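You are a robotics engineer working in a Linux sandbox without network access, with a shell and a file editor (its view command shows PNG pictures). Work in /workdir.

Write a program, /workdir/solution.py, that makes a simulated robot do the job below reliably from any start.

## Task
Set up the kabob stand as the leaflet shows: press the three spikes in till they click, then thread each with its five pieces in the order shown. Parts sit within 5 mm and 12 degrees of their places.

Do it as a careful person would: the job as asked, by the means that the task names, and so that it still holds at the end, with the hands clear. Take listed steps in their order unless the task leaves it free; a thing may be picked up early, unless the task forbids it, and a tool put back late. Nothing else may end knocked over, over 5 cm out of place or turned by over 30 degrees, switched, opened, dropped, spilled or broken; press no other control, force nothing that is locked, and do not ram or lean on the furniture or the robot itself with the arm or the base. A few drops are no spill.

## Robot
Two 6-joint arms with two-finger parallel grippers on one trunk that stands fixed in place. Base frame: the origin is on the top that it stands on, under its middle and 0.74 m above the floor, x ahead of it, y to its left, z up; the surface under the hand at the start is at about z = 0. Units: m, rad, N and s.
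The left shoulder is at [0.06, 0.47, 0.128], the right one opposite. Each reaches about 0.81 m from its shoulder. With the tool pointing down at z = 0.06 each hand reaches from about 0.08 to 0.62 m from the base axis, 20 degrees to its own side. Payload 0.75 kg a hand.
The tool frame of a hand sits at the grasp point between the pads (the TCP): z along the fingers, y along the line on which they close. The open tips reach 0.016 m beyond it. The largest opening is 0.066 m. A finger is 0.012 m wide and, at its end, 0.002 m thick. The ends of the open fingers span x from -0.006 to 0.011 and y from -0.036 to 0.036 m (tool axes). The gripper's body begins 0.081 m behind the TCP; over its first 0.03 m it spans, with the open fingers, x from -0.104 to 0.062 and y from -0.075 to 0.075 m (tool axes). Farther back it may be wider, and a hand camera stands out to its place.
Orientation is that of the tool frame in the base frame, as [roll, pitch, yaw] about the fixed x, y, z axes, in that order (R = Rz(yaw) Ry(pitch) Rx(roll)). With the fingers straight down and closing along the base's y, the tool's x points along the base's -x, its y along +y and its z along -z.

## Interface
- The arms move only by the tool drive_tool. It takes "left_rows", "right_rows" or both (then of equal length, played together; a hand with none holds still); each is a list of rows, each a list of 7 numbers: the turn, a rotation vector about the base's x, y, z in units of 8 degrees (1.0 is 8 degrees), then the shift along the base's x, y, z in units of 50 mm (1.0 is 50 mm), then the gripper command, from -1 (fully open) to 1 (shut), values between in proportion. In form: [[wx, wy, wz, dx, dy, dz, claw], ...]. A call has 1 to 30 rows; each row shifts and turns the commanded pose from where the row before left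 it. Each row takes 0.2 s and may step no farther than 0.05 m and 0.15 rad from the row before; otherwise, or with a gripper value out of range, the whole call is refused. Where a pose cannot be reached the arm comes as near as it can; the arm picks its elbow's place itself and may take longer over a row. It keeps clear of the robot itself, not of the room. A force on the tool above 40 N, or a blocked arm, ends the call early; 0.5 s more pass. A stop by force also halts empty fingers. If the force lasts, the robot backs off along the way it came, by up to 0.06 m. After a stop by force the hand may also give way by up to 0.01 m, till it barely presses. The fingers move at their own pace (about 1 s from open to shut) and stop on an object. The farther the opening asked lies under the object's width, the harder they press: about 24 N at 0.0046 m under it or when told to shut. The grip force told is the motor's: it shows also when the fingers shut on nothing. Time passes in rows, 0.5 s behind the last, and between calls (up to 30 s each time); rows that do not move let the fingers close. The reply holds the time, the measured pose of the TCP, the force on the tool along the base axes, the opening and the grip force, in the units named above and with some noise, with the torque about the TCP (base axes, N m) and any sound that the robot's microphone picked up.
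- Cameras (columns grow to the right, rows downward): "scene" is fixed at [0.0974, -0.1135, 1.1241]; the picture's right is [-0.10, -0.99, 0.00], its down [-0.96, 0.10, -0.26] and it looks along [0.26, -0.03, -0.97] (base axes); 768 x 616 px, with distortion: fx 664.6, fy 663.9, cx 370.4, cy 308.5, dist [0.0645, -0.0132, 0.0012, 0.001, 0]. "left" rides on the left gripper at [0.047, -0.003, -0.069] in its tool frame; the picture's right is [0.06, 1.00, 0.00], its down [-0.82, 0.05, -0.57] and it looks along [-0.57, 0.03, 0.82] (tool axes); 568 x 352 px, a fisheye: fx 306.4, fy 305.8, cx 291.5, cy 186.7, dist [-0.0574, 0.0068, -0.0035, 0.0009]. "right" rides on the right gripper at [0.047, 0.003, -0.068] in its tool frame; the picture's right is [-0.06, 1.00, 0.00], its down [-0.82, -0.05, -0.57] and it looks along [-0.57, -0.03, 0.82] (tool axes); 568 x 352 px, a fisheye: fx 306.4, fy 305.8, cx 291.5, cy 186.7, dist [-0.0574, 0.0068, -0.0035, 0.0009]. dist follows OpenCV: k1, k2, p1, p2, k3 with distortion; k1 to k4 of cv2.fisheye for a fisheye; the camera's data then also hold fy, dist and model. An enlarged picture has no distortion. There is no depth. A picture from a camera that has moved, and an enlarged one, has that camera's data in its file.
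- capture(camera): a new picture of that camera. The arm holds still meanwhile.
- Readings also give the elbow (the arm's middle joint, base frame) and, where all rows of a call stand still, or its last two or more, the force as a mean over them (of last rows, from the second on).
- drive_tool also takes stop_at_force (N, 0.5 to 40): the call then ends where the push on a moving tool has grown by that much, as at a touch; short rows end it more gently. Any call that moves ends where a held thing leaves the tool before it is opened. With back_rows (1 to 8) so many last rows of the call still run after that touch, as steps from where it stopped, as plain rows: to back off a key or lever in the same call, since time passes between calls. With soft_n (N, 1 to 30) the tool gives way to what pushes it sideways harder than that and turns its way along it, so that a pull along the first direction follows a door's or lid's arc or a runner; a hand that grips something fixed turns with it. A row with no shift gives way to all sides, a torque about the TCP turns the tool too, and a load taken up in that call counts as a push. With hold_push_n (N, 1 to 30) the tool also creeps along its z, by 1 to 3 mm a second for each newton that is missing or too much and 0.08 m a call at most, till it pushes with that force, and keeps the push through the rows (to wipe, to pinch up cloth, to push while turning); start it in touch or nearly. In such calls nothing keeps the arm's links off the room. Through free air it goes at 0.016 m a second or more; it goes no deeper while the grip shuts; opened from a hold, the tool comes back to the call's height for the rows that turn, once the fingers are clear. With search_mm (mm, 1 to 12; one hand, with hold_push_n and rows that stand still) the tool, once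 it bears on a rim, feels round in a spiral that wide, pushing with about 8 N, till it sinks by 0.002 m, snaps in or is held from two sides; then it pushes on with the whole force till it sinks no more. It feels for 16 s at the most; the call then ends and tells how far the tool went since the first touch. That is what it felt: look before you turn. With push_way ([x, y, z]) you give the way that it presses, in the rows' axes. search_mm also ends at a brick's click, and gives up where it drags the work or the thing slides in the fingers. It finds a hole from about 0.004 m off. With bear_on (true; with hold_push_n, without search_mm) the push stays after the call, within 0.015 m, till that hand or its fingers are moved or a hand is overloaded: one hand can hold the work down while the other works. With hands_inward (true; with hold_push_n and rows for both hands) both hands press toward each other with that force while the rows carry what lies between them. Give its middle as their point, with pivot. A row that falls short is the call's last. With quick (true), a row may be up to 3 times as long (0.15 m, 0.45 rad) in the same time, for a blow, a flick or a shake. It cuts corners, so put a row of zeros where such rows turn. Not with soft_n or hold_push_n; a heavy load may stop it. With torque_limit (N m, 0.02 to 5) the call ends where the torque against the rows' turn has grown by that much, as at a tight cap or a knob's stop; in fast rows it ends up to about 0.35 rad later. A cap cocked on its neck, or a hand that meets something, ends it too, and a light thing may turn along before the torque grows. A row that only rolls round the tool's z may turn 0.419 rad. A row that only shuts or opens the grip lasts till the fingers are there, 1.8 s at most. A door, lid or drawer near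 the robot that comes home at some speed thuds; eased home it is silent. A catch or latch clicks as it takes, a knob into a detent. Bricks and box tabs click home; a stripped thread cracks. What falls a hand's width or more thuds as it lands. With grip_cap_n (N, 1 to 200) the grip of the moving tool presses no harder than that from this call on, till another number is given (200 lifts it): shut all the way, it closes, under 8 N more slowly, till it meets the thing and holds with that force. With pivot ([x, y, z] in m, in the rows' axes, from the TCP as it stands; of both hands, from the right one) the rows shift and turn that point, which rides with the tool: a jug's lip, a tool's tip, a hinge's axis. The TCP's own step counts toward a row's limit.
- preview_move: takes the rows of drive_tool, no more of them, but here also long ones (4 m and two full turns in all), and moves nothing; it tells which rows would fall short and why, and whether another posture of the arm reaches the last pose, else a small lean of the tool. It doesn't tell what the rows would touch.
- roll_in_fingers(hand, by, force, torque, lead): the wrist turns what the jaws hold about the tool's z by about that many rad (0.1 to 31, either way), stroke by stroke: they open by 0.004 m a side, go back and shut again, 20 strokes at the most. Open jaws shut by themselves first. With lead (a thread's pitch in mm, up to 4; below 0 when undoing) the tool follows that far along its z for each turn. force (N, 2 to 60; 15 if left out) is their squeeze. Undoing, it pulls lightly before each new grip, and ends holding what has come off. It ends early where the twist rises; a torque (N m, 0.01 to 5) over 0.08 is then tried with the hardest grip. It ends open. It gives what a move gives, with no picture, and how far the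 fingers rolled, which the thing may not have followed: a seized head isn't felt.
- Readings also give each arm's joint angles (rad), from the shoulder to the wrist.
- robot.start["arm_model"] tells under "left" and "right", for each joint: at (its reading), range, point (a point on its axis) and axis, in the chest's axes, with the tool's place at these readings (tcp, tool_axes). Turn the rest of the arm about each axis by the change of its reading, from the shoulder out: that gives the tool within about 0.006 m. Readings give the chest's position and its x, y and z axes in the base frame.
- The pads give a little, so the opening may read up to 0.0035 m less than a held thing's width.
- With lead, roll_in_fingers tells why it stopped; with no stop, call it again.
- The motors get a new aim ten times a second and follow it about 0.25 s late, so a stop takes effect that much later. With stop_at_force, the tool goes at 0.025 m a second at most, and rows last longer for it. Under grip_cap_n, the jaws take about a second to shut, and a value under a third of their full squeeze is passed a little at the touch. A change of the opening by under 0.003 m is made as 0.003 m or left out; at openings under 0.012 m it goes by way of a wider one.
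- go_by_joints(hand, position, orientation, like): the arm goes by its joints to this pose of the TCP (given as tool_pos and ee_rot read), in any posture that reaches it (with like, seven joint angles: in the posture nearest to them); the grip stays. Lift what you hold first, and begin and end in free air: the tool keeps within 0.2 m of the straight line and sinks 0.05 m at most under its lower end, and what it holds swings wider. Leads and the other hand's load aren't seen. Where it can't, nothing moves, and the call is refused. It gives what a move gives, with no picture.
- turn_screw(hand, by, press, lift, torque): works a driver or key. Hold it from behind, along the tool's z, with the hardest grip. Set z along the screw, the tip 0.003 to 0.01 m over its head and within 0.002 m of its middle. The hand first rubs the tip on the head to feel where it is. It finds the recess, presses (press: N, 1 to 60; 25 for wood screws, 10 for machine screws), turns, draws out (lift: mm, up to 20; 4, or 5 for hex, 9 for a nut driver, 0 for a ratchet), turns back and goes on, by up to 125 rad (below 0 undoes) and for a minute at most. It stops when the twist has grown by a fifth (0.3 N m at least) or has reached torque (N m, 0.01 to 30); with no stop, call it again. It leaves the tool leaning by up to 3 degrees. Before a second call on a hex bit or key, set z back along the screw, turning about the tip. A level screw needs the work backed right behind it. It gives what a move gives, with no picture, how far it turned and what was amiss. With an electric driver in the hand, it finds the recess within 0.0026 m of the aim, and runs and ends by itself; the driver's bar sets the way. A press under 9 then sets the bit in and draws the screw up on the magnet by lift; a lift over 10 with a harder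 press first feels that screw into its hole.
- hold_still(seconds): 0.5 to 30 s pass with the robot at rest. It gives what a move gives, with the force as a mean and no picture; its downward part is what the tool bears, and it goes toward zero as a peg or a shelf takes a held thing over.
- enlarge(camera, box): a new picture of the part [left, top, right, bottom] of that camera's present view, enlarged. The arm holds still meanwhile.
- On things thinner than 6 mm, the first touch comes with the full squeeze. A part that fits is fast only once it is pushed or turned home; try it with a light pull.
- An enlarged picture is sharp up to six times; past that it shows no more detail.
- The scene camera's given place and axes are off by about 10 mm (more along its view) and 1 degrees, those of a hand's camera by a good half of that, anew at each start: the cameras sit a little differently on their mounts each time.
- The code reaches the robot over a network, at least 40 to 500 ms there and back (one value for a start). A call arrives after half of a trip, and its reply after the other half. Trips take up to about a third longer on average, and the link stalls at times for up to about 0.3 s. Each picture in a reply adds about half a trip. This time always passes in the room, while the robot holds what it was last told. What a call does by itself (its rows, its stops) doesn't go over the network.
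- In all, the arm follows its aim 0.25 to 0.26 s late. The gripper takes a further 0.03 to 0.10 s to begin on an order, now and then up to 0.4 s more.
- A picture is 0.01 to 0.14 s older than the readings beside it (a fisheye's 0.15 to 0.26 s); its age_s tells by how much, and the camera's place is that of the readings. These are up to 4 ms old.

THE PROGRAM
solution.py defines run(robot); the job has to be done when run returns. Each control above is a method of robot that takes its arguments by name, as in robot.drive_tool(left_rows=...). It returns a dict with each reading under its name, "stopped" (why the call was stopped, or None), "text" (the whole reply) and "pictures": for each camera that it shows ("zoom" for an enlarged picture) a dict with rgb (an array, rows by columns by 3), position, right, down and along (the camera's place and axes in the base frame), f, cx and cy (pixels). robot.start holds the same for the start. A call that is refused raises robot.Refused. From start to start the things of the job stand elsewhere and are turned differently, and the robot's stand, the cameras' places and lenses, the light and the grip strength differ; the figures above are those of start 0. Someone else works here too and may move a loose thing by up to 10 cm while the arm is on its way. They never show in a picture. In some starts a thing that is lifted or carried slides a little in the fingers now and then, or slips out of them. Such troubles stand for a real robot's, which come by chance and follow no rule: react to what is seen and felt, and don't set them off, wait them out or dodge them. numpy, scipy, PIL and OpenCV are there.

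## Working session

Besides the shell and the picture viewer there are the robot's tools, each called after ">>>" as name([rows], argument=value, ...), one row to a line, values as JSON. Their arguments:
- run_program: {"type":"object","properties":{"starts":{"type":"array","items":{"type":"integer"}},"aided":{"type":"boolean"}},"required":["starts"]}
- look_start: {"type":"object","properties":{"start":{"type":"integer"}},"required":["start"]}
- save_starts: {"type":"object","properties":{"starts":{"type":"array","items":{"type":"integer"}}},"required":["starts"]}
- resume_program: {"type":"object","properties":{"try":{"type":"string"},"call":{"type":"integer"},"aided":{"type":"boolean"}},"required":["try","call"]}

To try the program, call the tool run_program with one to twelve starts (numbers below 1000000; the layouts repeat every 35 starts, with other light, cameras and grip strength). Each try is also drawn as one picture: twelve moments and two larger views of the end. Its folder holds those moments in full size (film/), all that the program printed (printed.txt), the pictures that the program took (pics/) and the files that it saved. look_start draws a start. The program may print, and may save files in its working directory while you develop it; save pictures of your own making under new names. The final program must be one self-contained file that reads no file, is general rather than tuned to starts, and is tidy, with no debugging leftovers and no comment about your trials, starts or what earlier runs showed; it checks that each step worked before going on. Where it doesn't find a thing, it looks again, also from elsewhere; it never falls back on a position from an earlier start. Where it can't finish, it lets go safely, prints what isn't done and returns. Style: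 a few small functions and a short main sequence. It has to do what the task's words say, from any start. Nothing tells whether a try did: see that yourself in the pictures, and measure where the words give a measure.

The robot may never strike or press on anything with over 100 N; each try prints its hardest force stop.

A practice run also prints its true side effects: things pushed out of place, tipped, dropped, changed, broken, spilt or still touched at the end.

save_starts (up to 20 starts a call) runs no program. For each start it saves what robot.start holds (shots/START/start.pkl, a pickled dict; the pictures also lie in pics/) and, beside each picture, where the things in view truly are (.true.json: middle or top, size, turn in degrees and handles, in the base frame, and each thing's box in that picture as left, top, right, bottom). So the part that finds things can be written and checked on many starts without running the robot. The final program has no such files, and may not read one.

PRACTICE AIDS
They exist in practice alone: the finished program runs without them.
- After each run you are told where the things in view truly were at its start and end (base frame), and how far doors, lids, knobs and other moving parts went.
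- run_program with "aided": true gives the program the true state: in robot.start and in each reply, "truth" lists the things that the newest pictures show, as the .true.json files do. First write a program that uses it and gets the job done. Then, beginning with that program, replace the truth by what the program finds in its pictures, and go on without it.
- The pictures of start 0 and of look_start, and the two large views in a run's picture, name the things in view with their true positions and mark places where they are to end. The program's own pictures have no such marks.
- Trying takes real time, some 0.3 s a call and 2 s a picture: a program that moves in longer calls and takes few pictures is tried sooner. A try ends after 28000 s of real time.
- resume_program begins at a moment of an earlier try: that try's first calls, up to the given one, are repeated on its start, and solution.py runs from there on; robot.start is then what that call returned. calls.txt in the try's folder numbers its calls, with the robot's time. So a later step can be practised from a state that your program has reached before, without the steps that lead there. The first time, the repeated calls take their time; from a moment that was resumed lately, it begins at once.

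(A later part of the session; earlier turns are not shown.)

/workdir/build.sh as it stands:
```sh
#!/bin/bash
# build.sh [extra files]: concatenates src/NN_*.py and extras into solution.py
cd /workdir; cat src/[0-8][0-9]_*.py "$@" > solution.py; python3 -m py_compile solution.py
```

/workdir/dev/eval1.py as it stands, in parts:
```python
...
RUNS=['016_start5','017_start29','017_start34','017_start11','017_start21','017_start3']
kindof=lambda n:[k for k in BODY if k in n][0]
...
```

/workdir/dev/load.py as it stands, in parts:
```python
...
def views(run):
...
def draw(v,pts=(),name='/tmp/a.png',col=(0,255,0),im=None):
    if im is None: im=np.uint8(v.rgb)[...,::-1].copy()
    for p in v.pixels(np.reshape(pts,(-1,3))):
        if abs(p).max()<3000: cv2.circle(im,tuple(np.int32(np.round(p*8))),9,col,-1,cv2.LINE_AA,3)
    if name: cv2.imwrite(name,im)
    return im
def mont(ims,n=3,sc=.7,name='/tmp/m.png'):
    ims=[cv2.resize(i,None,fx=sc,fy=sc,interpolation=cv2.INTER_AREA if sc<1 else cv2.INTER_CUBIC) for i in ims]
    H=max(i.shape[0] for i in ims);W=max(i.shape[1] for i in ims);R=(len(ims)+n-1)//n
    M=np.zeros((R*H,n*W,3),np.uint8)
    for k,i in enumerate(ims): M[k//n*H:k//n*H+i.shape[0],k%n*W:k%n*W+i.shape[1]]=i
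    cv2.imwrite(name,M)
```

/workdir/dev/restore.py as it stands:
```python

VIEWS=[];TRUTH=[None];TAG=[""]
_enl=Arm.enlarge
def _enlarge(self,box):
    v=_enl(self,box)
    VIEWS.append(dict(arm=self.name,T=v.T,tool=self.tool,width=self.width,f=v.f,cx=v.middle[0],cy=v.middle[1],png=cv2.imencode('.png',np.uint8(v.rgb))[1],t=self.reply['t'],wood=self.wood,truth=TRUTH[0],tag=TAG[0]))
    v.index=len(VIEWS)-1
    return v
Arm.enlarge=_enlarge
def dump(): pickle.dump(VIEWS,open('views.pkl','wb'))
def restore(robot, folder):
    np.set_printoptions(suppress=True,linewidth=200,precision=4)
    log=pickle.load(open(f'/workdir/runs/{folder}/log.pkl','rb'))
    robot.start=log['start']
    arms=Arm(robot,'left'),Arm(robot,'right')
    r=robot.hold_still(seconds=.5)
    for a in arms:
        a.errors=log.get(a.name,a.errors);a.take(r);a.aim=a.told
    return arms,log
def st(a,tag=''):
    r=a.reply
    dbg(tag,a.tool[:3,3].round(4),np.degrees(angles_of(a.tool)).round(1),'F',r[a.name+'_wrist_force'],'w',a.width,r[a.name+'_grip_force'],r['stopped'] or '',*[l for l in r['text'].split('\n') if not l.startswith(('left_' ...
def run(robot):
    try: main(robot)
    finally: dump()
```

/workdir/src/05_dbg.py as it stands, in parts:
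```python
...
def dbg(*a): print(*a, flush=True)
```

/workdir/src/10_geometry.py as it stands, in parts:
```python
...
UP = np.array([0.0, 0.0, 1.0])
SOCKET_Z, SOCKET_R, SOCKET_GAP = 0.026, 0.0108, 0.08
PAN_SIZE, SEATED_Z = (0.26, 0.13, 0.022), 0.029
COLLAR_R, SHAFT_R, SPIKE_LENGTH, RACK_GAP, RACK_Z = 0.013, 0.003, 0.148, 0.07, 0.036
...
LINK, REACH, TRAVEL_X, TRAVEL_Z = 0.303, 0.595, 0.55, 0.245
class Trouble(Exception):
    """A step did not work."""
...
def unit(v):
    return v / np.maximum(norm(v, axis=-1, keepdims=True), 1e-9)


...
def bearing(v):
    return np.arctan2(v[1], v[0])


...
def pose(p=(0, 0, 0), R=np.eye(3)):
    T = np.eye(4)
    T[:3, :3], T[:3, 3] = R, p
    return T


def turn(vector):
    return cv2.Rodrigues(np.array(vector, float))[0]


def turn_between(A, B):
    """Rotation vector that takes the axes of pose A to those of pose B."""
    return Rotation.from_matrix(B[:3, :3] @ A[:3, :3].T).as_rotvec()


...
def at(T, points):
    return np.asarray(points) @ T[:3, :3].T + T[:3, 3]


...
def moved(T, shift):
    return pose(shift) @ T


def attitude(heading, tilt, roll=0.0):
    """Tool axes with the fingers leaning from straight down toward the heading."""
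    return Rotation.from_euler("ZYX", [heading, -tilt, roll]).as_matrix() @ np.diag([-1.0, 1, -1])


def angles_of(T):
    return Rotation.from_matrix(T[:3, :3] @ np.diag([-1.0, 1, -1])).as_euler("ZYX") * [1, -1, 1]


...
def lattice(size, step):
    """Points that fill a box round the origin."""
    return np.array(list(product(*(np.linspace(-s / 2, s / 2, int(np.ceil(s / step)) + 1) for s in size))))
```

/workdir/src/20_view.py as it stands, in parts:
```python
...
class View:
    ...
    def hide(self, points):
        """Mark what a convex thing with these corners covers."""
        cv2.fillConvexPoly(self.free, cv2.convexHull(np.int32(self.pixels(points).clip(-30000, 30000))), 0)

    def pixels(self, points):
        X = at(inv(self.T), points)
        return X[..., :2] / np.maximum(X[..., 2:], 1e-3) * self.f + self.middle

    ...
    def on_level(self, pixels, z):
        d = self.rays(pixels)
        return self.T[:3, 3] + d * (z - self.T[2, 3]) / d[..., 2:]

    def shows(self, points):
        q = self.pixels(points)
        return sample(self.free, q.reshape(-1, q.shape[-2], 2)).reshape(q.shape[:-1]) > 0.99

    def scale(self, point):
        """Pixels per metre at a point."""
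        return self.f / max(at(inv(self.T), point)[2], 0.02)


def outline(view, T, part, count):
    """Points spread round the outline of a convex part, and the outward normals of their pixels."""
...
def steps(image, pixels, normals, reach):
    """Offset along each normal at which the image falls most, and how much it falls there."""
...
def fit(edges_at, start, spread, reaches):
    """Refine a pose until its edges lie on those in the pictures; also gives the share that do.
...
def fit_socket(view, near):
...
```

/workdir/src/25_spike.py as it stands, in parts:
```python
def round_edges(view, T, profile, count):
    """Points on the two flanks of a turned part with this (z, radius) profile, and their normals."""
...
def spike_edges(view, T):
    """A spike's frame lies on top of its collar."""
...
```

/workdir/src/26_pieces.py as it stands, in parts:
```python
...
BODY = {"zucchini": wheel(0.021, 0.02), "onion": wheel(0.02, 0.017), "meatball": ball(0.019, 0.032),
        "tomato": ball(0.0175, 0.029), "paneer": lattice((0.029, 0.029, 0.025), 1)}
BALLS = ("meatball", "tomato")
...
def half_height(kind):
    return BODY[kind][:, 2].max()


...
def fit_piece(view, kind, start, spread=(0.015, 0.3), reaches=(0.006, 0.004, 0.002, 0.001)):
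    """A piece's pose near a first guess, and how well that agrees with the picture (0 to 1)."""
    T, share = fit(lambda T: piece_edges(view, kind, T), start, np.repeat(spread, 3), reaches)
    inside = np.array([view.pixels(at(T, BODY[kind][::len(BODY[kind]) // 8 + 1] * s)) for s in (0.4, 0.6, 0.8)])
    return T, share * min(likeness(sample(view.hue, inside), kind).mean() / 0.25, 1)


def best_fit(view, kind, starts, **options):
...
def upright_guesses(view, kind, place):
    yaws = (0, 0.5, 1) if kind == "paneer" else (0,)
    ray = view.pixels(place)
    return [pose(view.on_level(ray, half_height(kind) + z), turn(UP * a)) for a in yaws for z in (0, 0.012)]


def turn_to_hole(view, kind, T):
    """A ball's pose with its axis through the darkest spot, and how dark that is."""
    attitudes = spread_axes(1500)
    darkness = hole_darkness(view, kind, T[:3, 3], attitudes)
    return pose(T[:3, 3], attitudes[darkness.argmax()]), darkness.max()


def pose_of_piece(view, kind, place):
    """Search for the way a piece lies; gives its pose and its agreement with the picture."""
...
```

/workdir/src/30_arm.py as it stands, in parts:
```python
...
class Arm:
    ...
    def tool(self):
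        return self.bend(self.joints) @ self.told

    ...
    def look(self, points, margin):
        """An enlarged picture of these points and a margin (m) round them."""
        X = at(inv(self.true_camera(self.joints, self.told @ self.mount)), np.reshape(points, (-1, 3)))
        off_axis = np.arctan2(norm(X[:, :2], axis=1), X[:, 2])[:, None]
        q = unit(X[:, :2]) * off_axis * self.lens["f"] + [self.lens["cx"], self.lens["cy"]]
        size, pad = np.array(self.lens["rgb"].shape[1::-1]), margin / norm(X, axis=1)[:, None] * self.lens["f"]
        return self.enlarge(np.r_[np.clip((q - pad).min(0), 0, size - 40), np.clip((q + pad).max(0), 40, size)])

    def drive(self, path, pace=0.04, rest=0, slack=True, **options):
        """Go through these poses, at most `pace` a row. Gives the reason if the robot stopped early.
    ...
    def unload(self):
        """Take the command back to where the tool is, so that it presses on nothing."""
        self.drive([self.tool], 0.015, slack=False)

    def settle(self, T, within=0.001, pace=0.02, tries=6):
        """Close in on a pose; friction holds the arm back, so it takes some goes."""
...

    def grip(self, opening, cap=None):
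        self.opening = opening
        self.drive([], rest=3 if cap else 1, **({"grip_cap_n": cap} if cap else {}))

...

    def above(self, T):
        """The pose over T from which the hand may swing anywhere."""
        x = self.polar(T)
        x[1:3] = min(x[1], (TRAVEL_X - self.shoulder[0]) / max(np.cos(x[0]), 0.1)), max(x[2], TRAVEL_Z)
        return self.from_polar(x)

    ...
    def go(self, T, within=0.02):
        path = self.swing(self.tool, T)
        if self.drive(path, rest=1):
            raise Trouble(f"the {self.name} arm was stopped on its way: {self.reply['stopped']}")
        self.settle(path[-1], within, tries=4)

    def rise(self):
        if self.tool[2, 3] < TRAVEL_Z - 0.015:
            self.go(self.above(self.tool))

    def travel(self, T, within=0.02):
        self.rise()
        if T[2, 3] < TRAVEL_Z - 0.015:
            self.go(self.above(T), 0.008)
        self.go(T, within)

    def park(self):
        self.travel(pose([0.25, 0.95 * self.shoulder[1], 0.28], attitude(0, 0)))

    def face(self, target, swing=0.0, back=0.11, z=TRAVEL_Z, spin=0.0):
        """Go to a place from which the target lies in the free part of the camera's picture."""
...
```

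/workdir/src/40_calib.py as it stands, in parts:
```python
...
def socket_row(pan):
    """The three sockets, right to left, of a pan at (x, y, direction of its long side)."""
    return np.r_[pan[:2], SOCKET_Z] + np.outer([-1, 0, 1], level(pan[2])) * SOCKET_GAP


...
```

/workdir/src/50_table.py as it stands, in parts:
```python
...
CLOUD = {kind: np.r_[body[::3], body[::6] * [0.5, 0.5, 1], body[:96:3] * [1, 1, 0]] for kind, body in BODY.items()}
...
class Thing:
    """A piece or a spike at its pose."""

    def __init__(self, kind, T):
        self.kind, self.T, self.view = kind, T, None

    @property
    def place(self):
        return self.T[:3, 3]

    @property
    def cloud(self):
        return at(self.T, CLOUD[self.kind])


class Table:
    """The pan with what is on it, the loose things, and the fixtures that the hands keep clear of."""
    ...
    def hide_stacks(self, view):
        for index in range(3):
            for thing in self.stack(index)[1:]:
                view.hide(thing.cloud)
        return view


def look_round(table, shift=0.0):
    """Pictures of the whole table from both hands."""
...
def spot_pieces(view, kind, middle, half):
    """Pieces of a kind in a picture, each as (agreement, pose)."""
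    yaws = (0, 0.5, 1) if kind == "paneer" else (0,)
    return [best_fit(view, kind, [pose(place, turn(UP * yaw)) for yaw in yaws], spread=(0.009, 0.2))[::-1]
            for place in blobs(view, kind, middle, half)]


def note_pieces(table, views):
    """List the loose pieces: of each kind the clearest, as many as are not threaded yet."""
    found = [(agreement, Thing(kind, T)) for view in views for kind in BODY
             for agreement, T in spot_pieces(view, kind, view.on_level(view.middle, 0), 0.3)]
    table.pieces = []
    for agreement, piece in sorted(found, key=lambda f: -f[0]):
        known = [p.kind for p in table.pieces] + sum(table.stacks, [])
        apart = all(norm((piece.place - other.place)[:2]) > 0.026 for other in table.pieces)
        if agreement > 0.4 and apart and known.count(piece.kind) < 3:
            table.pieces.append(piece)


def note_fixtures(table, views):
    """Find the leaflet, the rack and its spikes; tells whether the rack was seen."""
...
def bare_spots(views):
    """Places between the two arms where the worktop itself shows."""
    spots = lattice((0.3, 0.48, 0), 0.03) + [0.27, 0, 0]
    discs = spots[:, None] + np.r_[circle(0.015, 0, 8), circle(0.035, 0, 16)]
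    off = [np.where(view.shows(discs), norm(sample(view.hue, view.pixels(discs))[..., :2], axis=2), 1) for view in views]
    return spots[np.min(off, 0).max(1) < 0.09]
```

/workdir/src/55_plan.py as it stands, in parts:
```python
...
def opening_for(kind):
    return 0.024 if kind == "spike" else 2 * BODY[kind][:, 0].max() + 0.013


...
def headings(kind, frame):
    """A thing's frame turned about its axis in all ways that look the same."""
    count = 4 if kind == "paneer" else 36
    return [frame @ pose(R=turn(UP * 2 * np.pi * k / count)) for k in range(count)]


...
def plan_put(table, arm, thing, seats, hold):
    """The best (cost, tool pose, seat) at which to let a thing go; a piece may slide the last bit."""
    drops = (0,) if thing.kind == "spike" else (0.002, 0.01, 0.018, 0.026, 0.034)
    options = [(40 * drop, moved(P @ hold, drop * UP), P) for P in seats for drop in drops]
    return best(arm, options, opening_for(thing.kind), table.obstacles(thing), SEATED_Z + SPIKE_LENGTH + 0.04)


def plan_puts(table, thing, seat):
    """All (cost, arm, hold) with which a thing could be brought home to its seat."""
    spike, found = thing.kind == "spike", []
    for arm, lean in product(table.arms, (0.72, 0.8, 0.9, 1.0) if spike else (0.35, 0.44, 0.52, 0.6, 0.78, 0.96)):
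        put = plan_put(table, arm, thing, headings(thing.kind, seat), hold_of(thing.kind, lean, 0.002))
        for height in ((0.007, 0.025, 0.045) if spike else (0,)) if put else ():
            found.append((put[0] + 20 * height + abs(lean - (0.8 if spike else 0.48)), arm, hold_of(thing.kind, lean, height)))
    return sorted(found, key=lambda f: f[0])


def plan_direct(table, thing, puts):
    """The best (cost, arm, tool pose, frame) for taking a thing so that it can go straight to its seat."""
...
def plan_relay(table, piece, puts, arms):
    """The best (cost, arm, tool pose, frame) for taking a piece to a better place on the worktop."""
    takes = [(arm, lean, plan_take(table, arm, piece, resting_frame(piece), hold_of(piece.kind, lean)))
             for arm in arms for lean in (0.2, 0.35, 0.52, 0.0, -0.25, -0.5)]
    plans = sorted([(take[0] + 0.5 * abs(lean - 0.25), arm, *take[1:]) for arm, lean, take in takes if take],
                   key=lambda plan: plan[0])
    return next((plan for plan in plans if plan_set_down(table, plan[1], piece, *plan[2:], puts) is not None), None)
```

```bash
cd /workdir && cat > dev/eval4.py <<'E'
import sys;sys.path.insert(0,'dev')
from eval1 import *
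for r in sys.argv[1:] or RUNS:
  log=pickle.load(open(f'runs/{r}/log.pkl','rb'));tr=[t for t in log['seen'].values() if 'drip' not in t['name'] and 'spike' not in t['name']]
  V=[v for v in views(r) if v.extra['tag']=='survey']
  found=sorted([(a,kind,T[:3,3]) for v in V for kind in BODY for a,T in spot_pieces(v,kind,v.on_level(v.middle,0),.3)],key=lambda f:-f[0]);keep=[]
  for f in found:
    if all(norm(f[2][:2]-g[2][:2])>.026 or f[1]!=g[1] for g in keep): keep.append(f)
  print(r,len(tr))
  for kind in BODY:
    s=''
    for f in keep:
      if f[1]!=kind or f[0]<.3: continue
      e=min((f[2]-t['centre'] for t in tr if kind in t['name']),key=norm)
      s+=f" {f[0]:.2f}"+(f"({norm(e[:2])*1000:.0f},{e[2]*1000:.0f})" if norm(e)<.03 else f"[F {f[2][0]:.2f},{f[2][1]:.2f}]")
    if 'F' in s or kind=='meatball' or s.count('(')!=3: print('  ',kind,s)
E
OMP_NUM_THREADS=1 python3 dev/eval4.py
python3 - <<'E'
import json,numpy as np
o=[]
for i in range(35):
    T={}
    for c in ['scene','left','right']:
        for t in json.load(open(f'/workdir/shots/{i}/pics/000_{c}.true.json'))['things']:
            if 'drip' not in t['name']: T[(t['name'],tuple(t['centre']))]=t
    for t in T.values():
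        c=np.array(t['centre']);o.append((round(float(np.hypot(c[0]-.06,abs(c[1])-.47)),3),i,t['name'][:6],c[:2].tolist()))
o.sort();print(len(o),o[:6],o[-10:])
E
```

```text
016_start5 15
   meatball  0.54(6,-2) 0.49(7,-3) 0.44(12,-11)
   paneer  0.96(3,6) 0.94(5,4) 0.84(6,1) 0.57[F 0.47,0.33] 0.54[F 0.53,-0.27] 0.49[F 0.47,0.20] 0.39[F 0.56,-0.11] 0.39[F 0.52,0.00] 0.38[F 0.52,0.12] 0.38[F 0.53,-0.21] 0.35[F 0.47,0.27] 0.33[F 0.35,-0.73] 0.31[F 0.62,-0.24] 0.31[F 0.56,0.05] 0.31[F 0.47,0.14]
017_start29 15
   onion  0.94(3,1) 0.93(3,3) 0.87(2,-0) 0.32[F 0.69,-0.19]
   meatball  0.75(7,-2) 0.52(12,-12) 0.41(21,-14) 0.39(20,-15) 0.34(19,-13)
   paneer  0.88(5,2) 0.85(5,1) 0.64(10,-2) 0.55[F 0.48,0.13] 0.55[F 0.48,0.19] 0.46[F 0.46,0.00] 0.46[F 0.47,0.06] 0.42[F 0.47,0.09] 0.41[F 0.47,0.16] 0.36[F 0.64,-0.29] 0.36[F 0.55,-0.32] 0.35[F 0.64,-0.19] 0.35[F 0.56,-0.04] 0.34[F 0.59,-0.32] 0.33[F 0.46,0.03] 0.33[F 0.32,-0.58] 0.31[F 0.61,-0.03] 0.31[F 0.55,-0.19] 0.30[F 0.59,-0.18]
017_start34 15
   onion  1.00(7,-0) 0.93(11,-3) 0.75(11,2) 0.31[F 0.35,-0.75]
   meatball  0.68(5,-2) 0.65(7,-2) 0.46(4,-12)
   paneer  0.93(4,5) 0.84(5,4) 0.82(12,-6) 0.59[F 0.50,0.21] 0.50[F 0.57,-0.40] 0.44[F 0.51,0.15] 0.39[F 0.86,-0.33] 0.37[F 0.40,-0.74] 0.36[F 0.45,-0.74] 0.35[F 0.51,0.02] 0.35[F 0.67,-0.29] 0.35[F 0.67,-0.33] 0.34[F 0.50,0.08] 0.32[F 0.41,0.57] 0.31[F -0.01,0.04] 0.30[F 0.31,-0.69]
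017_start11 15
   zucchini  1.00(4,14) 0.62(6,-0) 0.60(9,-0) 0.31[F 0.51,0.27]
   onion  1.00(3,5) 0.94(5,2) 0.61(2,8) 0.35[F 0.30,-0.68]
   meatball  0.78(4,-4) 0.51(12,-12) 0.45(7,-7) 0.33(21,-16)
   tomato  0.92(3,3) 0.75(3,-4)
   paneer  0.98(3,7) 0.89(7,11) 0.65(3,-8) 0.48[F 0.67,-0.28] 0.38[F 0.62,-0.00] 0.36[F 0.57,-0.18] 0.35[F 0.58,-0.32] 0.34[F 0.58,0.07] 0.33[F 0.50,0.12] 0.32[F 0.50,0.09] 0.32[F 0.73,0.08] 0.32[F 0.57,-0.04]
017_start21 15
   zucchini  0.96(5,9) 0.69(6,1) 0.69(6,-0) 0.35[F 0.52,0.41]
   meatball  0.71(8,-3) 0.51(7,-9) 0.46(10,-11)
   tomato  1.00(4,-0) 0.82(5,1) 0.82(5,5) 0.32[F 0.30,-0.23]
   paneer  0.97(5,4) 0.96(7,4) 0.46[F 0.41,-0.43] 0.46[F 0.44,-0.47] 0.44[F 0.28,-0.39] 0.43[F 0.57,0.34] 0.42[F 0.43,-0.41] 0.40[F 0.58,-0.06] 0.37[F 0.63,-0.03] 0.37[F 0.49,-0.43] 0.35[F 0.52,0.42] 0.35[F 0.67,0.09] 0.32[F 0.39,-0.49] 0.32[F 0.61,0.07] 0.31[F 0.57,0.16]
017_start3 15
   zucchini  0.88(2,18) 0.74(7,-1) 0.70(8,3) 0.36[F 0.49,0.25]
   meatball  0.68(12,-8) 0.49(10,-13) 0.47(4,-14)
   paneer  0.98(4,4) 0.91(2,2) 0.89(2,-0) 0.48[F 0.43,-0.80] 0.47[F 0.51,0.22] 0.45[F 0.57,-0.29] 0.44[F 0.30,-0.65] 0.41[F 0.68,-0.24] 0.38[F 0.49,0.09] 0.38[F 0.58,-0.02] 0.37[F 0.57,-0.08] 0.36[F 0.64,0.06] 0.36[F 0.42,-0.74] 0.35[F 0.49,-0.17] 0.35[F 0.57,0.10] 0.33[F 0.36,-0.76] 0.33[F 0.62,-0.14] 0.31[F 0.62,-0.27] 0.31[F 0.71,0.06] 0.31[F 0.43,0.61] 0.30[F 0.46,0.62] 0.30[F 0.39,-0.70]
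525 [(0.135, 18, 'yellow', [0.105, -0.343]), (0.143, 31, 'yellow', [0.18, -0.393]), (0.144, 0, 'red on', [0.14, -0.35]), (0.146, 4, 'red on', [0.148, -0.587]), (0.149, 5, 'beef m', [0.129, 0.338]), (0.156, 27, 'yellow', [0.216, -0.466])] [(0.621, 0, 'beef m', [0.48, 0.013]), (0.625, 25, 'yellow', [0.49, -0.017]), (0.628, 23, 'paneer', [0.509, 0.031]), (0.63, 2, 'zucchi', [0.69, -0.446]), (0.63, 7, 'zucchi', [0.671, -0.316]), (0.634, 7, 'beef m', [0.487, 0.001]), (0.648, 29, 'zucchi', [0.707, -0.429]), (0.649, 26, 'beef m', [0.592, 0.098]), (0.697, 25, 'red on', [0.689, -0.169]), (0.7, 21, 'red on', [0.671, -0.128])]
```

```bash
cd /workdir && cat > dev/eval5.py <<'E'
import sys;sys.path.insert(0,'dev')
from eval1 import *
np.set_printoptions(precision=3)
ims=[]
for r,kind in [('017_start11','tomato'),('017_start21','paneer'),('017_start29','meatball'),('017_start3','meatball')]:
  log=pickle.load(open(f'runs/{r}/log.pkl','rb'));tr=[t for t in log['seen'].values() if kind in t['name']]
  V=[v for v in views(r) if v.extra['tag']=='survey']
  for t in tr:
    c=np.array(t['centre']);res=[]
    for v in V:
      if v.shows(c[None]).all():
        f=[(a,T) for a,T in spot_pieces(v,kind,c,.06) if norm(T[:3,3]-c)<.035]
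        res.append((f[0][0] if f else -1,v,f[0][1] if f else pose(c)))
    print(r,c,t['tilt'],[round(float(x[0]),2) for x in res])
    if res and max(x[0] for x in res)<.55:
      for a,v,T in sorted(res,key=lambda x:-x[0])[:2]:
        q=v.pixels(c).astype(int);im=draw(v,at(T,outline(v,T,BODY[kind],24)[0]),None);im=cv2.copyMakeBorder(im,50,50,50,50,0)
        ims.append(im[q[1]:q[1]+100,q[0]:q[0]+100])
mont(ims,6,1.6)
E
OMP_NUM_THREADS=1 python3 dev/eval5.py
```

```text
017_start11 [ 0.277 -0.434  0.019] 0 [0.75, 0.53, 0.65, 0.93, -1.0, -1.0]
017_start11 [ 0.558 -0.562  0.015] 0 [0.22, 0.23, 0.88, -1.0]
017_start11 [ 0.178 -0.295  0.015] 0 [0.9, 0.87, 0.87, 0.87, -1.0]
017_start21 [0.494 0.336 0.013] 0 [0.89, 0.97, -1.0, 0.94, -1.0, -1.0]
017_start21 [0.479 0.666 0.013] 0 [-1.0, 0.93, -1.0]
017_start21 [0.289 0.658 0.013] 0 [0.6, 0.96, -1.0]
017_start29 [0.219 0.164 0.028] 0 [0.37, -1.0, 0.48, 0.52, 0.37, 0.41, 0.54]
017_start29 [0.379 0.114 0.028] 0 [0.35, 0.25, 0.3, 0.43, -1.0, 0.41, 0.34, 0.38]
017_start29 [0.492 0.308 0.016] 0 [-1.0, -1.0, 0.52, 0.77, -1.0, -1.0, 0.73]
017_start3 [0.282 0.301 0.028] 0 [-1.0, 0.67, 0.47, 0.43, 0.54, 0.46]
017_start3 [0.397 0.18  0.028] 0 [-1.0, 0.21, 0.52, 0.39, 0.47, 0.43, 0.46, 0.23]
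017_start3 [0.235 0.203 0.028] 0 [0.51, 0.32, 0.38, 0.38, 0.42, 0.49]
```

View /tmp/m.png

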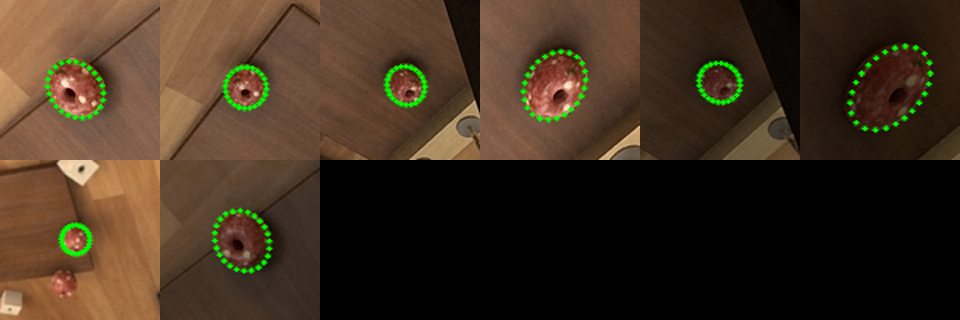

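```bash
cd /workdir && sed -i 's/view.on_level(view.middle, 0), 0.3)/view.on_level(view.middle, 0), 0.42)/' src/50_table.py && ./build.sh && cat > dev/eval6.py <<'E'
import sys;sys.path.insert(0,'dev')
from eval1 import *
ims=[];E={}
for r in RUNS:
  for v in views(r):
    g=v.extra['tag']
    if g[0]!='near':continue
    t=g[1];kind=kindof(t['name']);c=np.array(t['centre'])
    T,a=best_fit(v,kind,upright_guesses(v,kind,c)) if kind in BALLS else pose_of_piece(v,kind,c)
    d=unit(c-v.T[:3,3])@(T[:3,3]-c)
    E.setdefault(kind,[]).append(f"{d*1000:.0f}/{a:.1f}")
    if kind=='meatball' and len(ims)<6:
        im=draw(v,at(T,outline(v,T,BODY[kind],24)[0]),None);h=v.hue[...,0]+v.hue[...,1]
        q=v.pixels(c).astype(int);n=int(v.scale(c)*.03);cut=lambda i:cv2.resize(i[max(q[1]-n,0):q[1]+n,max(q[0]-n,0):q[0]+n],(160,160))
        ims.append(np.r_[cut(im),cut(cv2.cvtColor(np.uint8(np.clip(h*300+60,0,255)),cv2.COLOR_GRAY2BGR))])
for k in E: print(k,*E[k])
mont(ims,6,1)
E
OMP_NUM_THREADS=1 python3 dev/eval6.py
```

```text
onion 9/1.0 1/1.0 1/1.0 1/1.0 -2/1.0 1/1.0 4/1.0
tomato 0/1.0 3/1.0 -1/1.0 0/1.0 -7/1.0 3/1.0 1/1.0 -3/1.0 -1/1.0
paneer 8/1.0 3/1.0 6/1.0 0/0.9 0/0.9 1/0.9 0/1.0 1/0.9 2/1.0 4/1.0 4/0.9 3/1.0 0/1.0 3/0.9 3/1.0
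meatball 3/0.8 2/0.9 0/1.0 -2/0.8 -3/0.9 -2/1.0 0/0.9 -3/0.8 0/0.9 -2/0.9 1/0.9
zucchini 0/1.0 6/0.9 0/1.0 1/1.0 1/1.0 2/1.0
```

View /tmp/m.png

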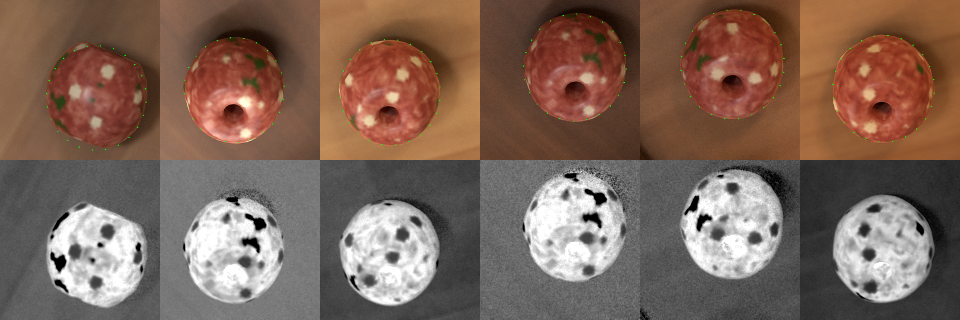

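```bash
cd /workdir && python3 - <<'E'
p='/workdir/src/50_table.py';s=open(p).read()
s=s.replace('> 0.026 for other','> 0.03 for other').replace('agreement > 0.4 and apart','agreement > 0.3 and apart')
open(p,'w').write(s)
p='/workdir/src/55_plan.py';s=open(p).read()
s=s.replace('(0.007, 0.025, 0.045)','(0.007, 0.02)').replace('SEATED_Z + SPIKE_LENGTH + 0.04)','SEATED_Z + SPIKE_LENGTH + (0.03 if thing.kind == "spike" else 0.055))')
s=s.replace('(0.35, 0.44, 0.52, 0.6, 0.78, 0.96)','(0.35, 0.44, 0.52, 0.6, 0.7, 0.82, 0.96)').replace('(0.2, 0.35, 0.52, 0.0, -0.25, -0.5)','(0.2, 0.35, 0.52, 0.7, 0.0, -0.25, -0.5)')
open(p,'w').write(s)
p='/workdir/src/30_arm.py';s=open(p).read()
s=s.replace('''    def grip(self''','''    def lower(self, T, step=0.03, within=0.001):
        """Come straight down to a pose in corrected steps. False where something holds the hand up."""
        for z in np.arange(0, self.tool[2, 3] - T[2, 3] - 0.3 * step, step)[::-1]:
            stopped = self.drive([moved(T, z * UP)], 0.015)
            dbg('    lower', self.name, ((self.tool[:3, 3] - T[:3, 3] - z * UP) * 1000).round(1), self.force)
            if stopped or self.tool[2, 3] > T[2, 3] + z + 0.007:
                self.unload()
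                return False
        self.settle(T, within, tries=3)
        return self.tool[2, 3] < T[2, 3] + 0.003

    def grip(self''')
s=s.replace('''    def above(self, T):''','''    @property
    def safe_z(self):
        return TRAVEL_Z + 0.025 * (self.opening == 0)

    def above(self, T):''')
s=s.replace('max(x[2], TRAVEL_Z)','max(x[2], self.safe_z)').replace('''        if self.tool[2, 3] < TRAVEL_Z - 0.015:
            self.go(self.above(self.tool))''','''        if self.tool[2, 3] < self.safe_z - 0.015:
            self.go(self.above(self.tool), 0.012)''').replace('if T[2, 3] < TRAVEL_Z - 0.015','if T[2, 3] < self.safe_z - 0.015')
s=s.replace('''        self.travel(pose([0.25, 0.95 * self.shoulder[1], 0.28], attitude(0, 0)))''','''        rest = pose([0.25, 0.95 * self.shoulder[1], 0.28], attitude(0, 0))
        if norm((self.tool - rest)[:3, 3]) > 0.025:
            self.travel(rest)''')
open(p,'w').write(s)
E
cat > src/60_steps.py <<'E'


# ---------------------------------------------------------------- single steps

FOOD_GRIP, FULL_GRIP = 4.0, 200.0


def righted(T, slack):
    """The same lie with the axis pointing up, and just upright if it is within the slack (rad) of that."""
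    T = T @ pose(R=turn([np.pi * (T[2, 2] < 0), 0, 0]))
    return pose(T[:3, 3], turn(bearing(T[:3, 0]) * UP)) if T[2, 2] > np.cos(slack) else T


def refit(view, kind, T):
    """A thing's pose near the expected one, and its agreement with the picture."""
    if kind != "spike":
        return fit_piece(view, kind, T, (0.006, 0.15))
    starts = [moved(T, view.T[:3, 0] * aside) for aside in (0, -0.005, 0.005)]
    return max((fit(lambda T: spike_edges(view, T), start, [0.005] * 3 + [0.04] * 3, (0.004, 0.002, 0.001))
                for start in starts), key=lambda found: found[1])


def inspect_piece(table, arm, piece):
    """Look at a piece from nearby to learn where and how it lies; tells whether its hole's direction is known."""
    others, piece.view = [p.place for p in table.pieces if p is not piece], None
    for swing, back in ((0, 0.11), (0.4, 0.22), (-0.4, 0.22)):
        arm.face(piece.place, swing, back)
        found = spot_pieces(table.hide_stacks(arm.look(piece.place, 0.13)), piece.kind, piece.place, 0.14)
        places = [T[:3, 3] for agreement, T in found if agreement > 0.3 and all(norm(T[:3, 3] - p) > 0.03 for p in others)]
        for place in sorted(places, key=lambda p: norm(p - piece.place))[:2]:
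            view = table.hide_stacks(arm.look(place, 0.055))
            T, agreement = pose_of_piece(view, piece.kind, place)
            turned, darkness = turn_to_hole(view, piece.kind, T) if piece.kind in BALLS else (T, 1)
            dbg('  inspect', piece.kind, T[:3, 3].round(3), turned[:3, 2].round(2), round(agreement, 2), round(darkness, 2))
            if agreement > 0.65:
                piece.T, piece.view = righted(turned if darkness > 0.25 else T, 0.25 if piece.kind in BALLS else 0.12), view
                view.hide(piece.cloud)
                if darkness > 0.25:
                    return True
                break
    if not piece.view:
        raise Trouble(f"a {piece.kind} is not where it was seen")
    return False


def inspect_spike(arm, spike):
    arm.face(spike.place, 0, 0.22)
    view = arm.look([spike.place, spike.place + 0.1 * UP], 0.04)
    T, agreement = refit(view, "spike", spike.T)
    dbg('  inspect spike', (T[:3, 3] - spike.place).round(4), T[:3, 2].round(3), round(agreement, 2))
    if agreement < 0.4:
        raise Trouble("a spike is not where it was seen")
    spike.T = righted(T, 0.15)


def see_in_hand(arm, view, thing, H):
    """Measure where a thing sits in the hand."""
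    T, agreement = refit(view, thing.kind, arm.tool @ H)
    x = inv(arm.tool) @ T
    dbg('  in hand', ((x - H)[:3, 3] * 1000).round(1), np.degrees(turn_between(H, x)).round(1), round(agreement, 2), arm.width)
    if agreement < 0.3 or not fits_between(arm, thing.kind):
        raise Trouble(f"the {thing.kind} is not in the hand")
    return inv(arm.tool) @ T


def fits_between(arm, kind):
    sizes = 2 * (BODY[kind].max(0) if kind in BODY else np.array([SHAFT_R]))
    return sizes.min() - 0.004 < arm.width < sizes.max() + 0.003


def take(table, arm, thing, G):
    """Grip a thing from a pose and lift it; gives its pose in the hand."""
    spike, arm.opening = thing.kind == "spike", opening_for(thing.kind)
    arm.travel(moved(G, UP * (SPIKE_LENGTH + 0.01 if spike else 0.06)), 0.004)
    if not arm.lower(moved(G, UP * (0.025 if spike else 0.04)), 0.05, 0.002):
        raise Trouble(f"the way down to the {thing.kind} is blocked")
    T, agreement = refit(arm.look(thing.cloud[::5], 0.015), thing.kind, thing.T)
    shift = T[:3, 3] - thing.place
    dbg('  pregrasp', (shift * 1000).round(1), round(agreement, 2))
    if agreement < (0.25 if spike else 0.5) or norm(shift) > 0.015:
        raise Trouble(f"the {thing.kind} has moved")
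    G, thing.T = moved(G, shift), moved(thing.T, shift)
    arm.settle(moved(G, UP * (arm.tool - G)[2, 3]), 0.0015)
    if not arm.lower(G, 0.013):
        raise Trouble(f"the fingers met something beside the {thing.kind}")
    arm.grip(0, FULL_GRIP if spike else FOOD_GRIP)
    dbg('  grip', arm.width, arm.reply[arm.name + '_grip_force'])
    if not fits_between(arm, thing.kind):
        arm.grip(opening_for(thing.kind))
        raise Trouble(f"the fingers did not close on the {thing.kind}")
    H = inv(arm.tool) @ thing.T
    H[1, 3] = 0
    arm.drive([moved(arm.tool, 0.06 * UP)], 0.015, rest=1)
    return see_in_hand(arm, arm.look(at(arm.tool @ H, CLOUD[thing.kind][::5]), 0.015), thing, H)


def let_go(arm, kind, top):
    """Open the hand and draw it straight up to a height."""
    arm.grip(opening_for(kind))
    T = arm.tool
    for z in np.linspace(T[2, 3], top, int(abs(top - T[2, 3]) / 0.06) + 2)[1:]:
        arm.drive([moved(T, UP * (z - T[2, 3]))], 0.02)


def stand_spike(table, arm, spike, H, index):
    """Stand the held spike in a socket."""
    put = plan_put(table, arm, spike, headings("spike", table.seat(index, -1)), inv(H))
    if not put:
        raise Trouble("the spike cannot be brought to its socket")
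    _, T, seat = put
    arm.travel(moved(T, UP * (SPIKE_LENGTH + 0.01)), 0.004)
    for _ in range(3):
        arm.lower(moved(seat @ inv(H), 0.03 * UP), 0.05, 0.002)
        view = arm.look([seat[:3, 3], at(arm.tool @ H, 0.1 * UP)], 0.03)
        H = see_in_hand(arm, view, spike, H)
        socket, share = fit_socket(view, seat[:3, 3] - (SEATED_Z - SOCKET_Z) * UP)
        dbg('  socket', ((socket - socket_row(table.pan)[index]) * 1000).round(1), round(share, 2))
        if share < 0.5:
            raise Trouble("the socket is not where it was")
        seat = pose(socket + (SEATED_Z - SOCKET_Z) * UP, seat[:3, :3])
        arm.settle(moved(seat @ inv(H), 0.02 * UP), 0.0006)
        if arm.lower(moved(seat @ inv(H), 0.005 * UP), 0.008):
            return
    raise Trouble("the spike does not enter its socket")


def press_home(arm):
    """Press the held spike down until it clicks."""
    start = arm.tool
    for _ in range(20):
        stopped = arm.drive([pose(arm.tool[:3, 3] - 0.004 * UP, start[:3, :3])], 0.004, rest=1)
        st(arm, '    press')
        clicked = "heard" in arm.reply["text"]
        if clicked or stopped or arm.force[2] > 33:
            break
    arm.unload()
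    return clicked


def tip_edges(view, T):
    shaft = [(SPIKE_LENGTH - 0.045, SHAFT_R), (SPIKE_LENGTH - 0.012, SHAFT_R)]
    return [(view, view.hue, 0.12, *round_edges(view, T, shaft, 15)), spike_edges(view, T)[-1]]


def thread(table, arm, piece, H, index):
    """Bring the held piece down over a spike and let it go there."""
    seat, spike = table.seat(index, len(table.stacks[index]) - 1), table.seat(index, -1)
    put = plan_put(table, arm, piece, headings(piece.kind, seat), inv(H))
    if not put:
        raise Trouble(f"the {piece.kind} cannot be brought to its spike")
    _, T, seat = put
    drop = (T @ H - seat)[2, 3]
    tip = at(spike, SPIKE_LENGTH * UP)
    over = pose(tip + (half_height(piece.kind) + 0.033) * UP, seat[:3, :3])
    aside = max((moved(over @ inv(H), T[:3, 1] * s) for s in (-0.035, 0.035)), key=arm.leeway)
    arm.travel(aside, 0.006)
    views = [arm.look([tip - 0.04 * UP, at(arm.tool, H[:3, 3])], 0.03)]
    H = see_in_hand(arm, views[0], piece, H)
    views[0].hide(at(arm.tool @ H, BODY[piece.kind]))
    arm.settle(over @ inv(H), 0.002)
    views.append(arm.look([tip - 0.04 * UP, at(arm.tool, H[:3, 3])], 0.03))
    H = see_in_hand(arm, views[1], piece, H)
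    views[1].hide(at(arm.tool @ H, BODY[piece.kind]))
    found, share = max((fit(lambda T: sum((tip_edges(view, T) for view in views), []), moved(spike, shift), [0.005] * 2 + [0.003] + [0.002] * 3,
                            (0.003, 0.002, 0.001)) for shift in lattice((0.008, 0.008, 0), 0.004)), key=lambda f: f[1])
    shift = at(found, SPIKE_LENGTH * UP) - tip
    dbg('  tip', (shift * 1000).round(1), round(share, 2), 'drop', round(drop, 3))
    over, seat = moved(over, shift), moved(seat, shift)
    arm.settle(moved(over @ inv(H), -0.027 * UP), 0.0006)
    arm.look([tip - 0.04 * UP, at(arm.tool, H[:3, 3])], 0.03)
    if not arm.lower(moved(over @ inv(H), -0.06 * UP), 0.009, 0.002):
        raise Trouble("the piece does not go onto the spike")
    see_in_hand(arm, arm.look(at(arm.tool @ H, CLOUD[piece.kind][::5]), 0.015), piece, H)
    if not arm.lower(moved(seat @ inv(H), (drop + EXTRA[0]) * UP), 0.025, 0.002):
        raise Trouble("the piece sticks")
    let_go(arm, piece.kind, tip[2] + 0.04)
    table.stacks[index].append(piece.kind)
E
cat > dev/exp4.py <<'E'
EXTRA=[0]
def save(table,name='table.pkl'):
    for t in table.pieces+table.spikes: t.view=None
    pickle.dump(dict(start=table.arms[0].robot.start,left=table.arms[0].errors,right=table.arms[1].errors,pan=table.pan,stacks=table.stacks,pieces=[(p.kind,p.T) for p in table.pieces],spikes=[p.T for p in table.spikes],spots=table.spots,fixtures=table.fixtures),open('log.pkl','wb'))
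def main(robot):
    arms,log=restore(robot,'009_start0')
    table=Table(arms,log['pan'])
    V=look_round(table);note_fixtures(table,V);note_pieces(table,V);table.spots=bare_spots(V)
    dbg(len(table.pieces),[s.place for s in table.spikes])
    try:
      for index in range(3):
        puts=plan_puts(table,table.spikes[0],table.seat(index,-1))
        (c,arm,G,P),s=min([p for p in [(plan_direct(table,s,puts),s) for s in table.spikes] if p[0]],key=lambda p:p[0][0])
        dbg('SPIKE',index,arm.name,np.degrees(angles_of(G)))
        [a.park() for a in arms if a is not arm]
        inspect_spike(arm,s)
        c,arm,G,s.T=plan_direct(table,s,[p for p in puts if p[1] is arm])
        H=take(table,arm,s,G);table.spikes.remove(s)
        stand_spike(table,arm,s,H,index)
        dbg(press_home(arm));let_go(arm,'spike',.2);table.stacks[index].append('spike')
      for a in arms:a.park()
    finally: save(table)
E
./build.sh dev/restore.py dev/exp4.py; python3 -c "
import pickle;print(pickle.load(open('runs/009_start0/log.pkl','rb')).keys())"
```

```text
dict_keys(['start', 'views', 'right', 'pan', 'left', 'truth'])
```

>>> resume_program(try="009_start0", call=83)

```text
start 0: the program crashed; ended at 200 s after 44 calls; force stops 0; side effects: none; picture: runs/018_start0/film.png
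truly, at the start (base frame, m): iron drip pan middle [0.347, -0.149, 0.013], turned -97.0 degrees; zucchini wheel middle [0.488, -0.413, 0.014], turned -97.0 degrees; beef meatball middle [0.32, 0.169, 0.028], turned -10.0 degrees; red onion wheel middle [0.525, -0.223, 0.009], turned 171.0 degrees; paneer cube middle [0.345, 0.253, 0.025], turned 145.0 degrees; yellow tomato middle [0.159, -0.189, 0.015], turned 128.0 degrees; red onion wheel middle [0.39, -0.485, 0.013], turned -88.0 degrees; paneer cube middle [0.4, 0.292, 0.013], turned 75.0 degrees; yellow tomato middle [0.583, -0.567, 0.015], turned 136.0 degrees; zucchini wheel middle [0.506, -0.328, 0.01], turned -60.0 degrees; beef meatball middle [0.42, 0.145, 0.028], turned -88.0 degrees; zucchini wheel middle [0.175, -0.271, 0.01], turned 61.0 degrees; beef meatball middle [0.48, 0.013, 0.018], turned -67.0 degrees; red onion wheel middle [0.14, -0.35, 0.009], turned -71.0 degrees; paneer cube middle [0.354, 0.043, 0.025], turned 138.0 degrees; yellow tomato middle [0.489, -0.532, 0.019], turned 109.0 degrees
truly, at the end (base frame, m): iron drip pan middle [0.347, -0.149, 0.013], turned -97.0 degrees; zucchini wheel middle [0.488, -0.413, 0.014], turned -97.0 degrees; beef meatball middle [0.32, 0.169, 0.028], turned -10.0 degrees; red onion wheel middle [0.525, -0.223, 0.009], turned 171.0 degrees; paneer cube middle [0.345, 0.253, 0.025], turned 145.0 degrees; yellow tomato middle [0.159, -0.189, 0.015], turned 128.0 degrees; red onion wheel middle [0.39, -0.485, 0.013], turned -88.0 degrees; paneer cube middle [0.4, 0.292, 0.013], turned 75.0 degrees; yellow tomato middle [0.583, -0.567, 0.015], turned 136.0 degrees; zucchini wheel middle [0.506, -0.328, 0.01], turned -60.0 degrees; beef meatball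 middle [0.42, 0.145, 0.028], turned -88.0 degrees; zucchini wheel middle [0.175, -0.271, 0.01], turned 61.0 degrees; beef meatball middle [0.48, 0.013, 0.018], turned -67.0 degrees; red onion wheel middle [0.14, -0.35, 0.009], turned -71.0 degrees; paneer cube middle [0.354, 0.043, 0.025], turned 138.0 degrees; yellow tomato middle [0.489, -0.532, 0.019], turned 109.0 degrees
15 [array([0.502 , 0.0643, 0.036 ]), array([0.504 , 0.1363, 0.036 ]), array([0.504 , 0.2083, 0.036 ])]
SPIKE 0 right [50.     51.5662 -0.    ]
  inspect spike [-0.001   0.001  -0.0005] [-0.003  0.005  1.   ] 0.43
    lower right [-1.7 -1.7 -2. ] [ 5.1  7.1 -0.1]
    lower right [-1.  -1.9 24.8] [0.2 0.5 2.3]
Traceback (most recent call last):
  File "solution.py", line 1157, in run
    try: main(robot)
         ~~~~^^^^^^^
  File "solution.py", line 1176, in main
    H=take(table,arm,s,G);table.spikes.remove(s)
  File "solution.py", line 1032, in take
    raise Trouble(f"the way down to the {thing.kind} is blocked")
<run_path>.Trouble: the way down to the spike is blocked
```

```bash
cd /workdir && ls runs/018_start0 runs/018_start0/film; tail -8 runs/018_start0/calls.txt; cat > dev/last.py <<'E'
import sys;sys.path.insert(0,'dev')
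from load import *
V=views(sys.argv[1]);idx=[int(i) for i in sys.argv[3:]];print(len(V))
mont([np.uint8(V[i].rgb)[...,::-1] for i in idx],min(len(idx),4),float(sys.argv[2]))
E
python3 dev/last.py 018_start0 .8 -1
```

```text
runs/018_start0:
calls.txt
film
film.png
log.pkl
pics
printed.txt
solution.py
views.pkl

runs/018_start0/film:
00_124s.png
01_132s.png
02_132s.png
03_140s.png
04_148s.png
05_148s.png
06_158s.png
07_158s.png
08_166s.png
09_191s.png
10_191s.png
11_200s.png
120 191.1 s enlarge
121 193.9 s drive_tool
122 194.7 s drive_tool
123 195.7 s drive_tool
124 196.4 s drive_tool
125 197.6 s drive_tool
126 199.0 s drive_tool
127 199.8 s drive_tool
17
```

View /workdir/runs/018_start0/film.png

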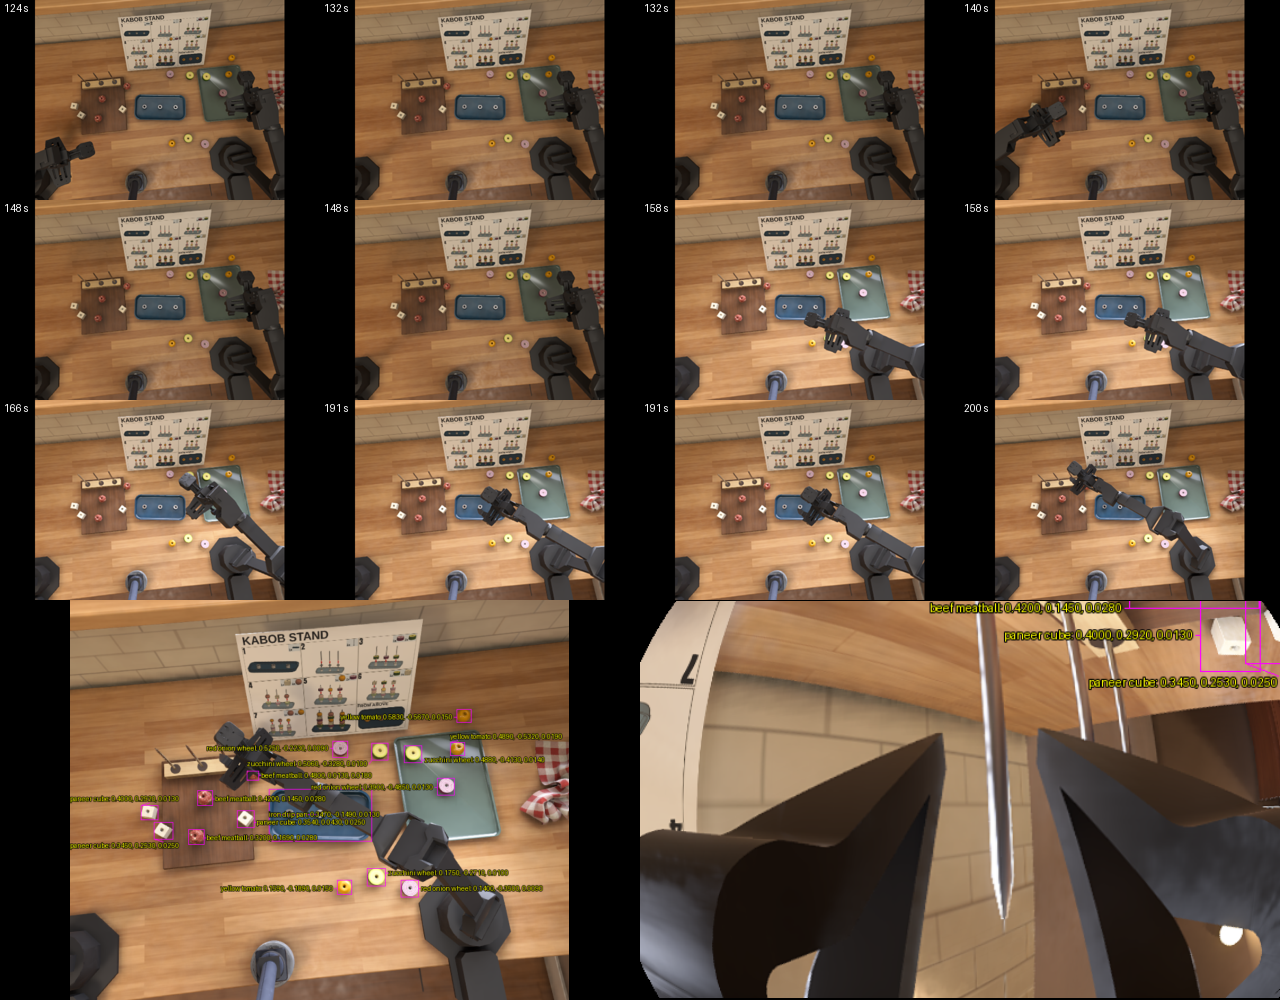

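```bash
cd /workdir && cat > dev/exp5.py <<'E'
EXTRA=[0]
def main(robot):
    dbg(robot.start['text'][-1500:])
    (L,R),log=restore(robot,'018_start0')
    st(R)
    dbg(robot.preview_move(right_rows=[[0,0,0,0,0,-.4,.27]]*5)['text'][-900:])
    dbg(R.model['range'])
E
./build.sh dev/restore.py dev/exp5.py
```

```text
(no output)
```

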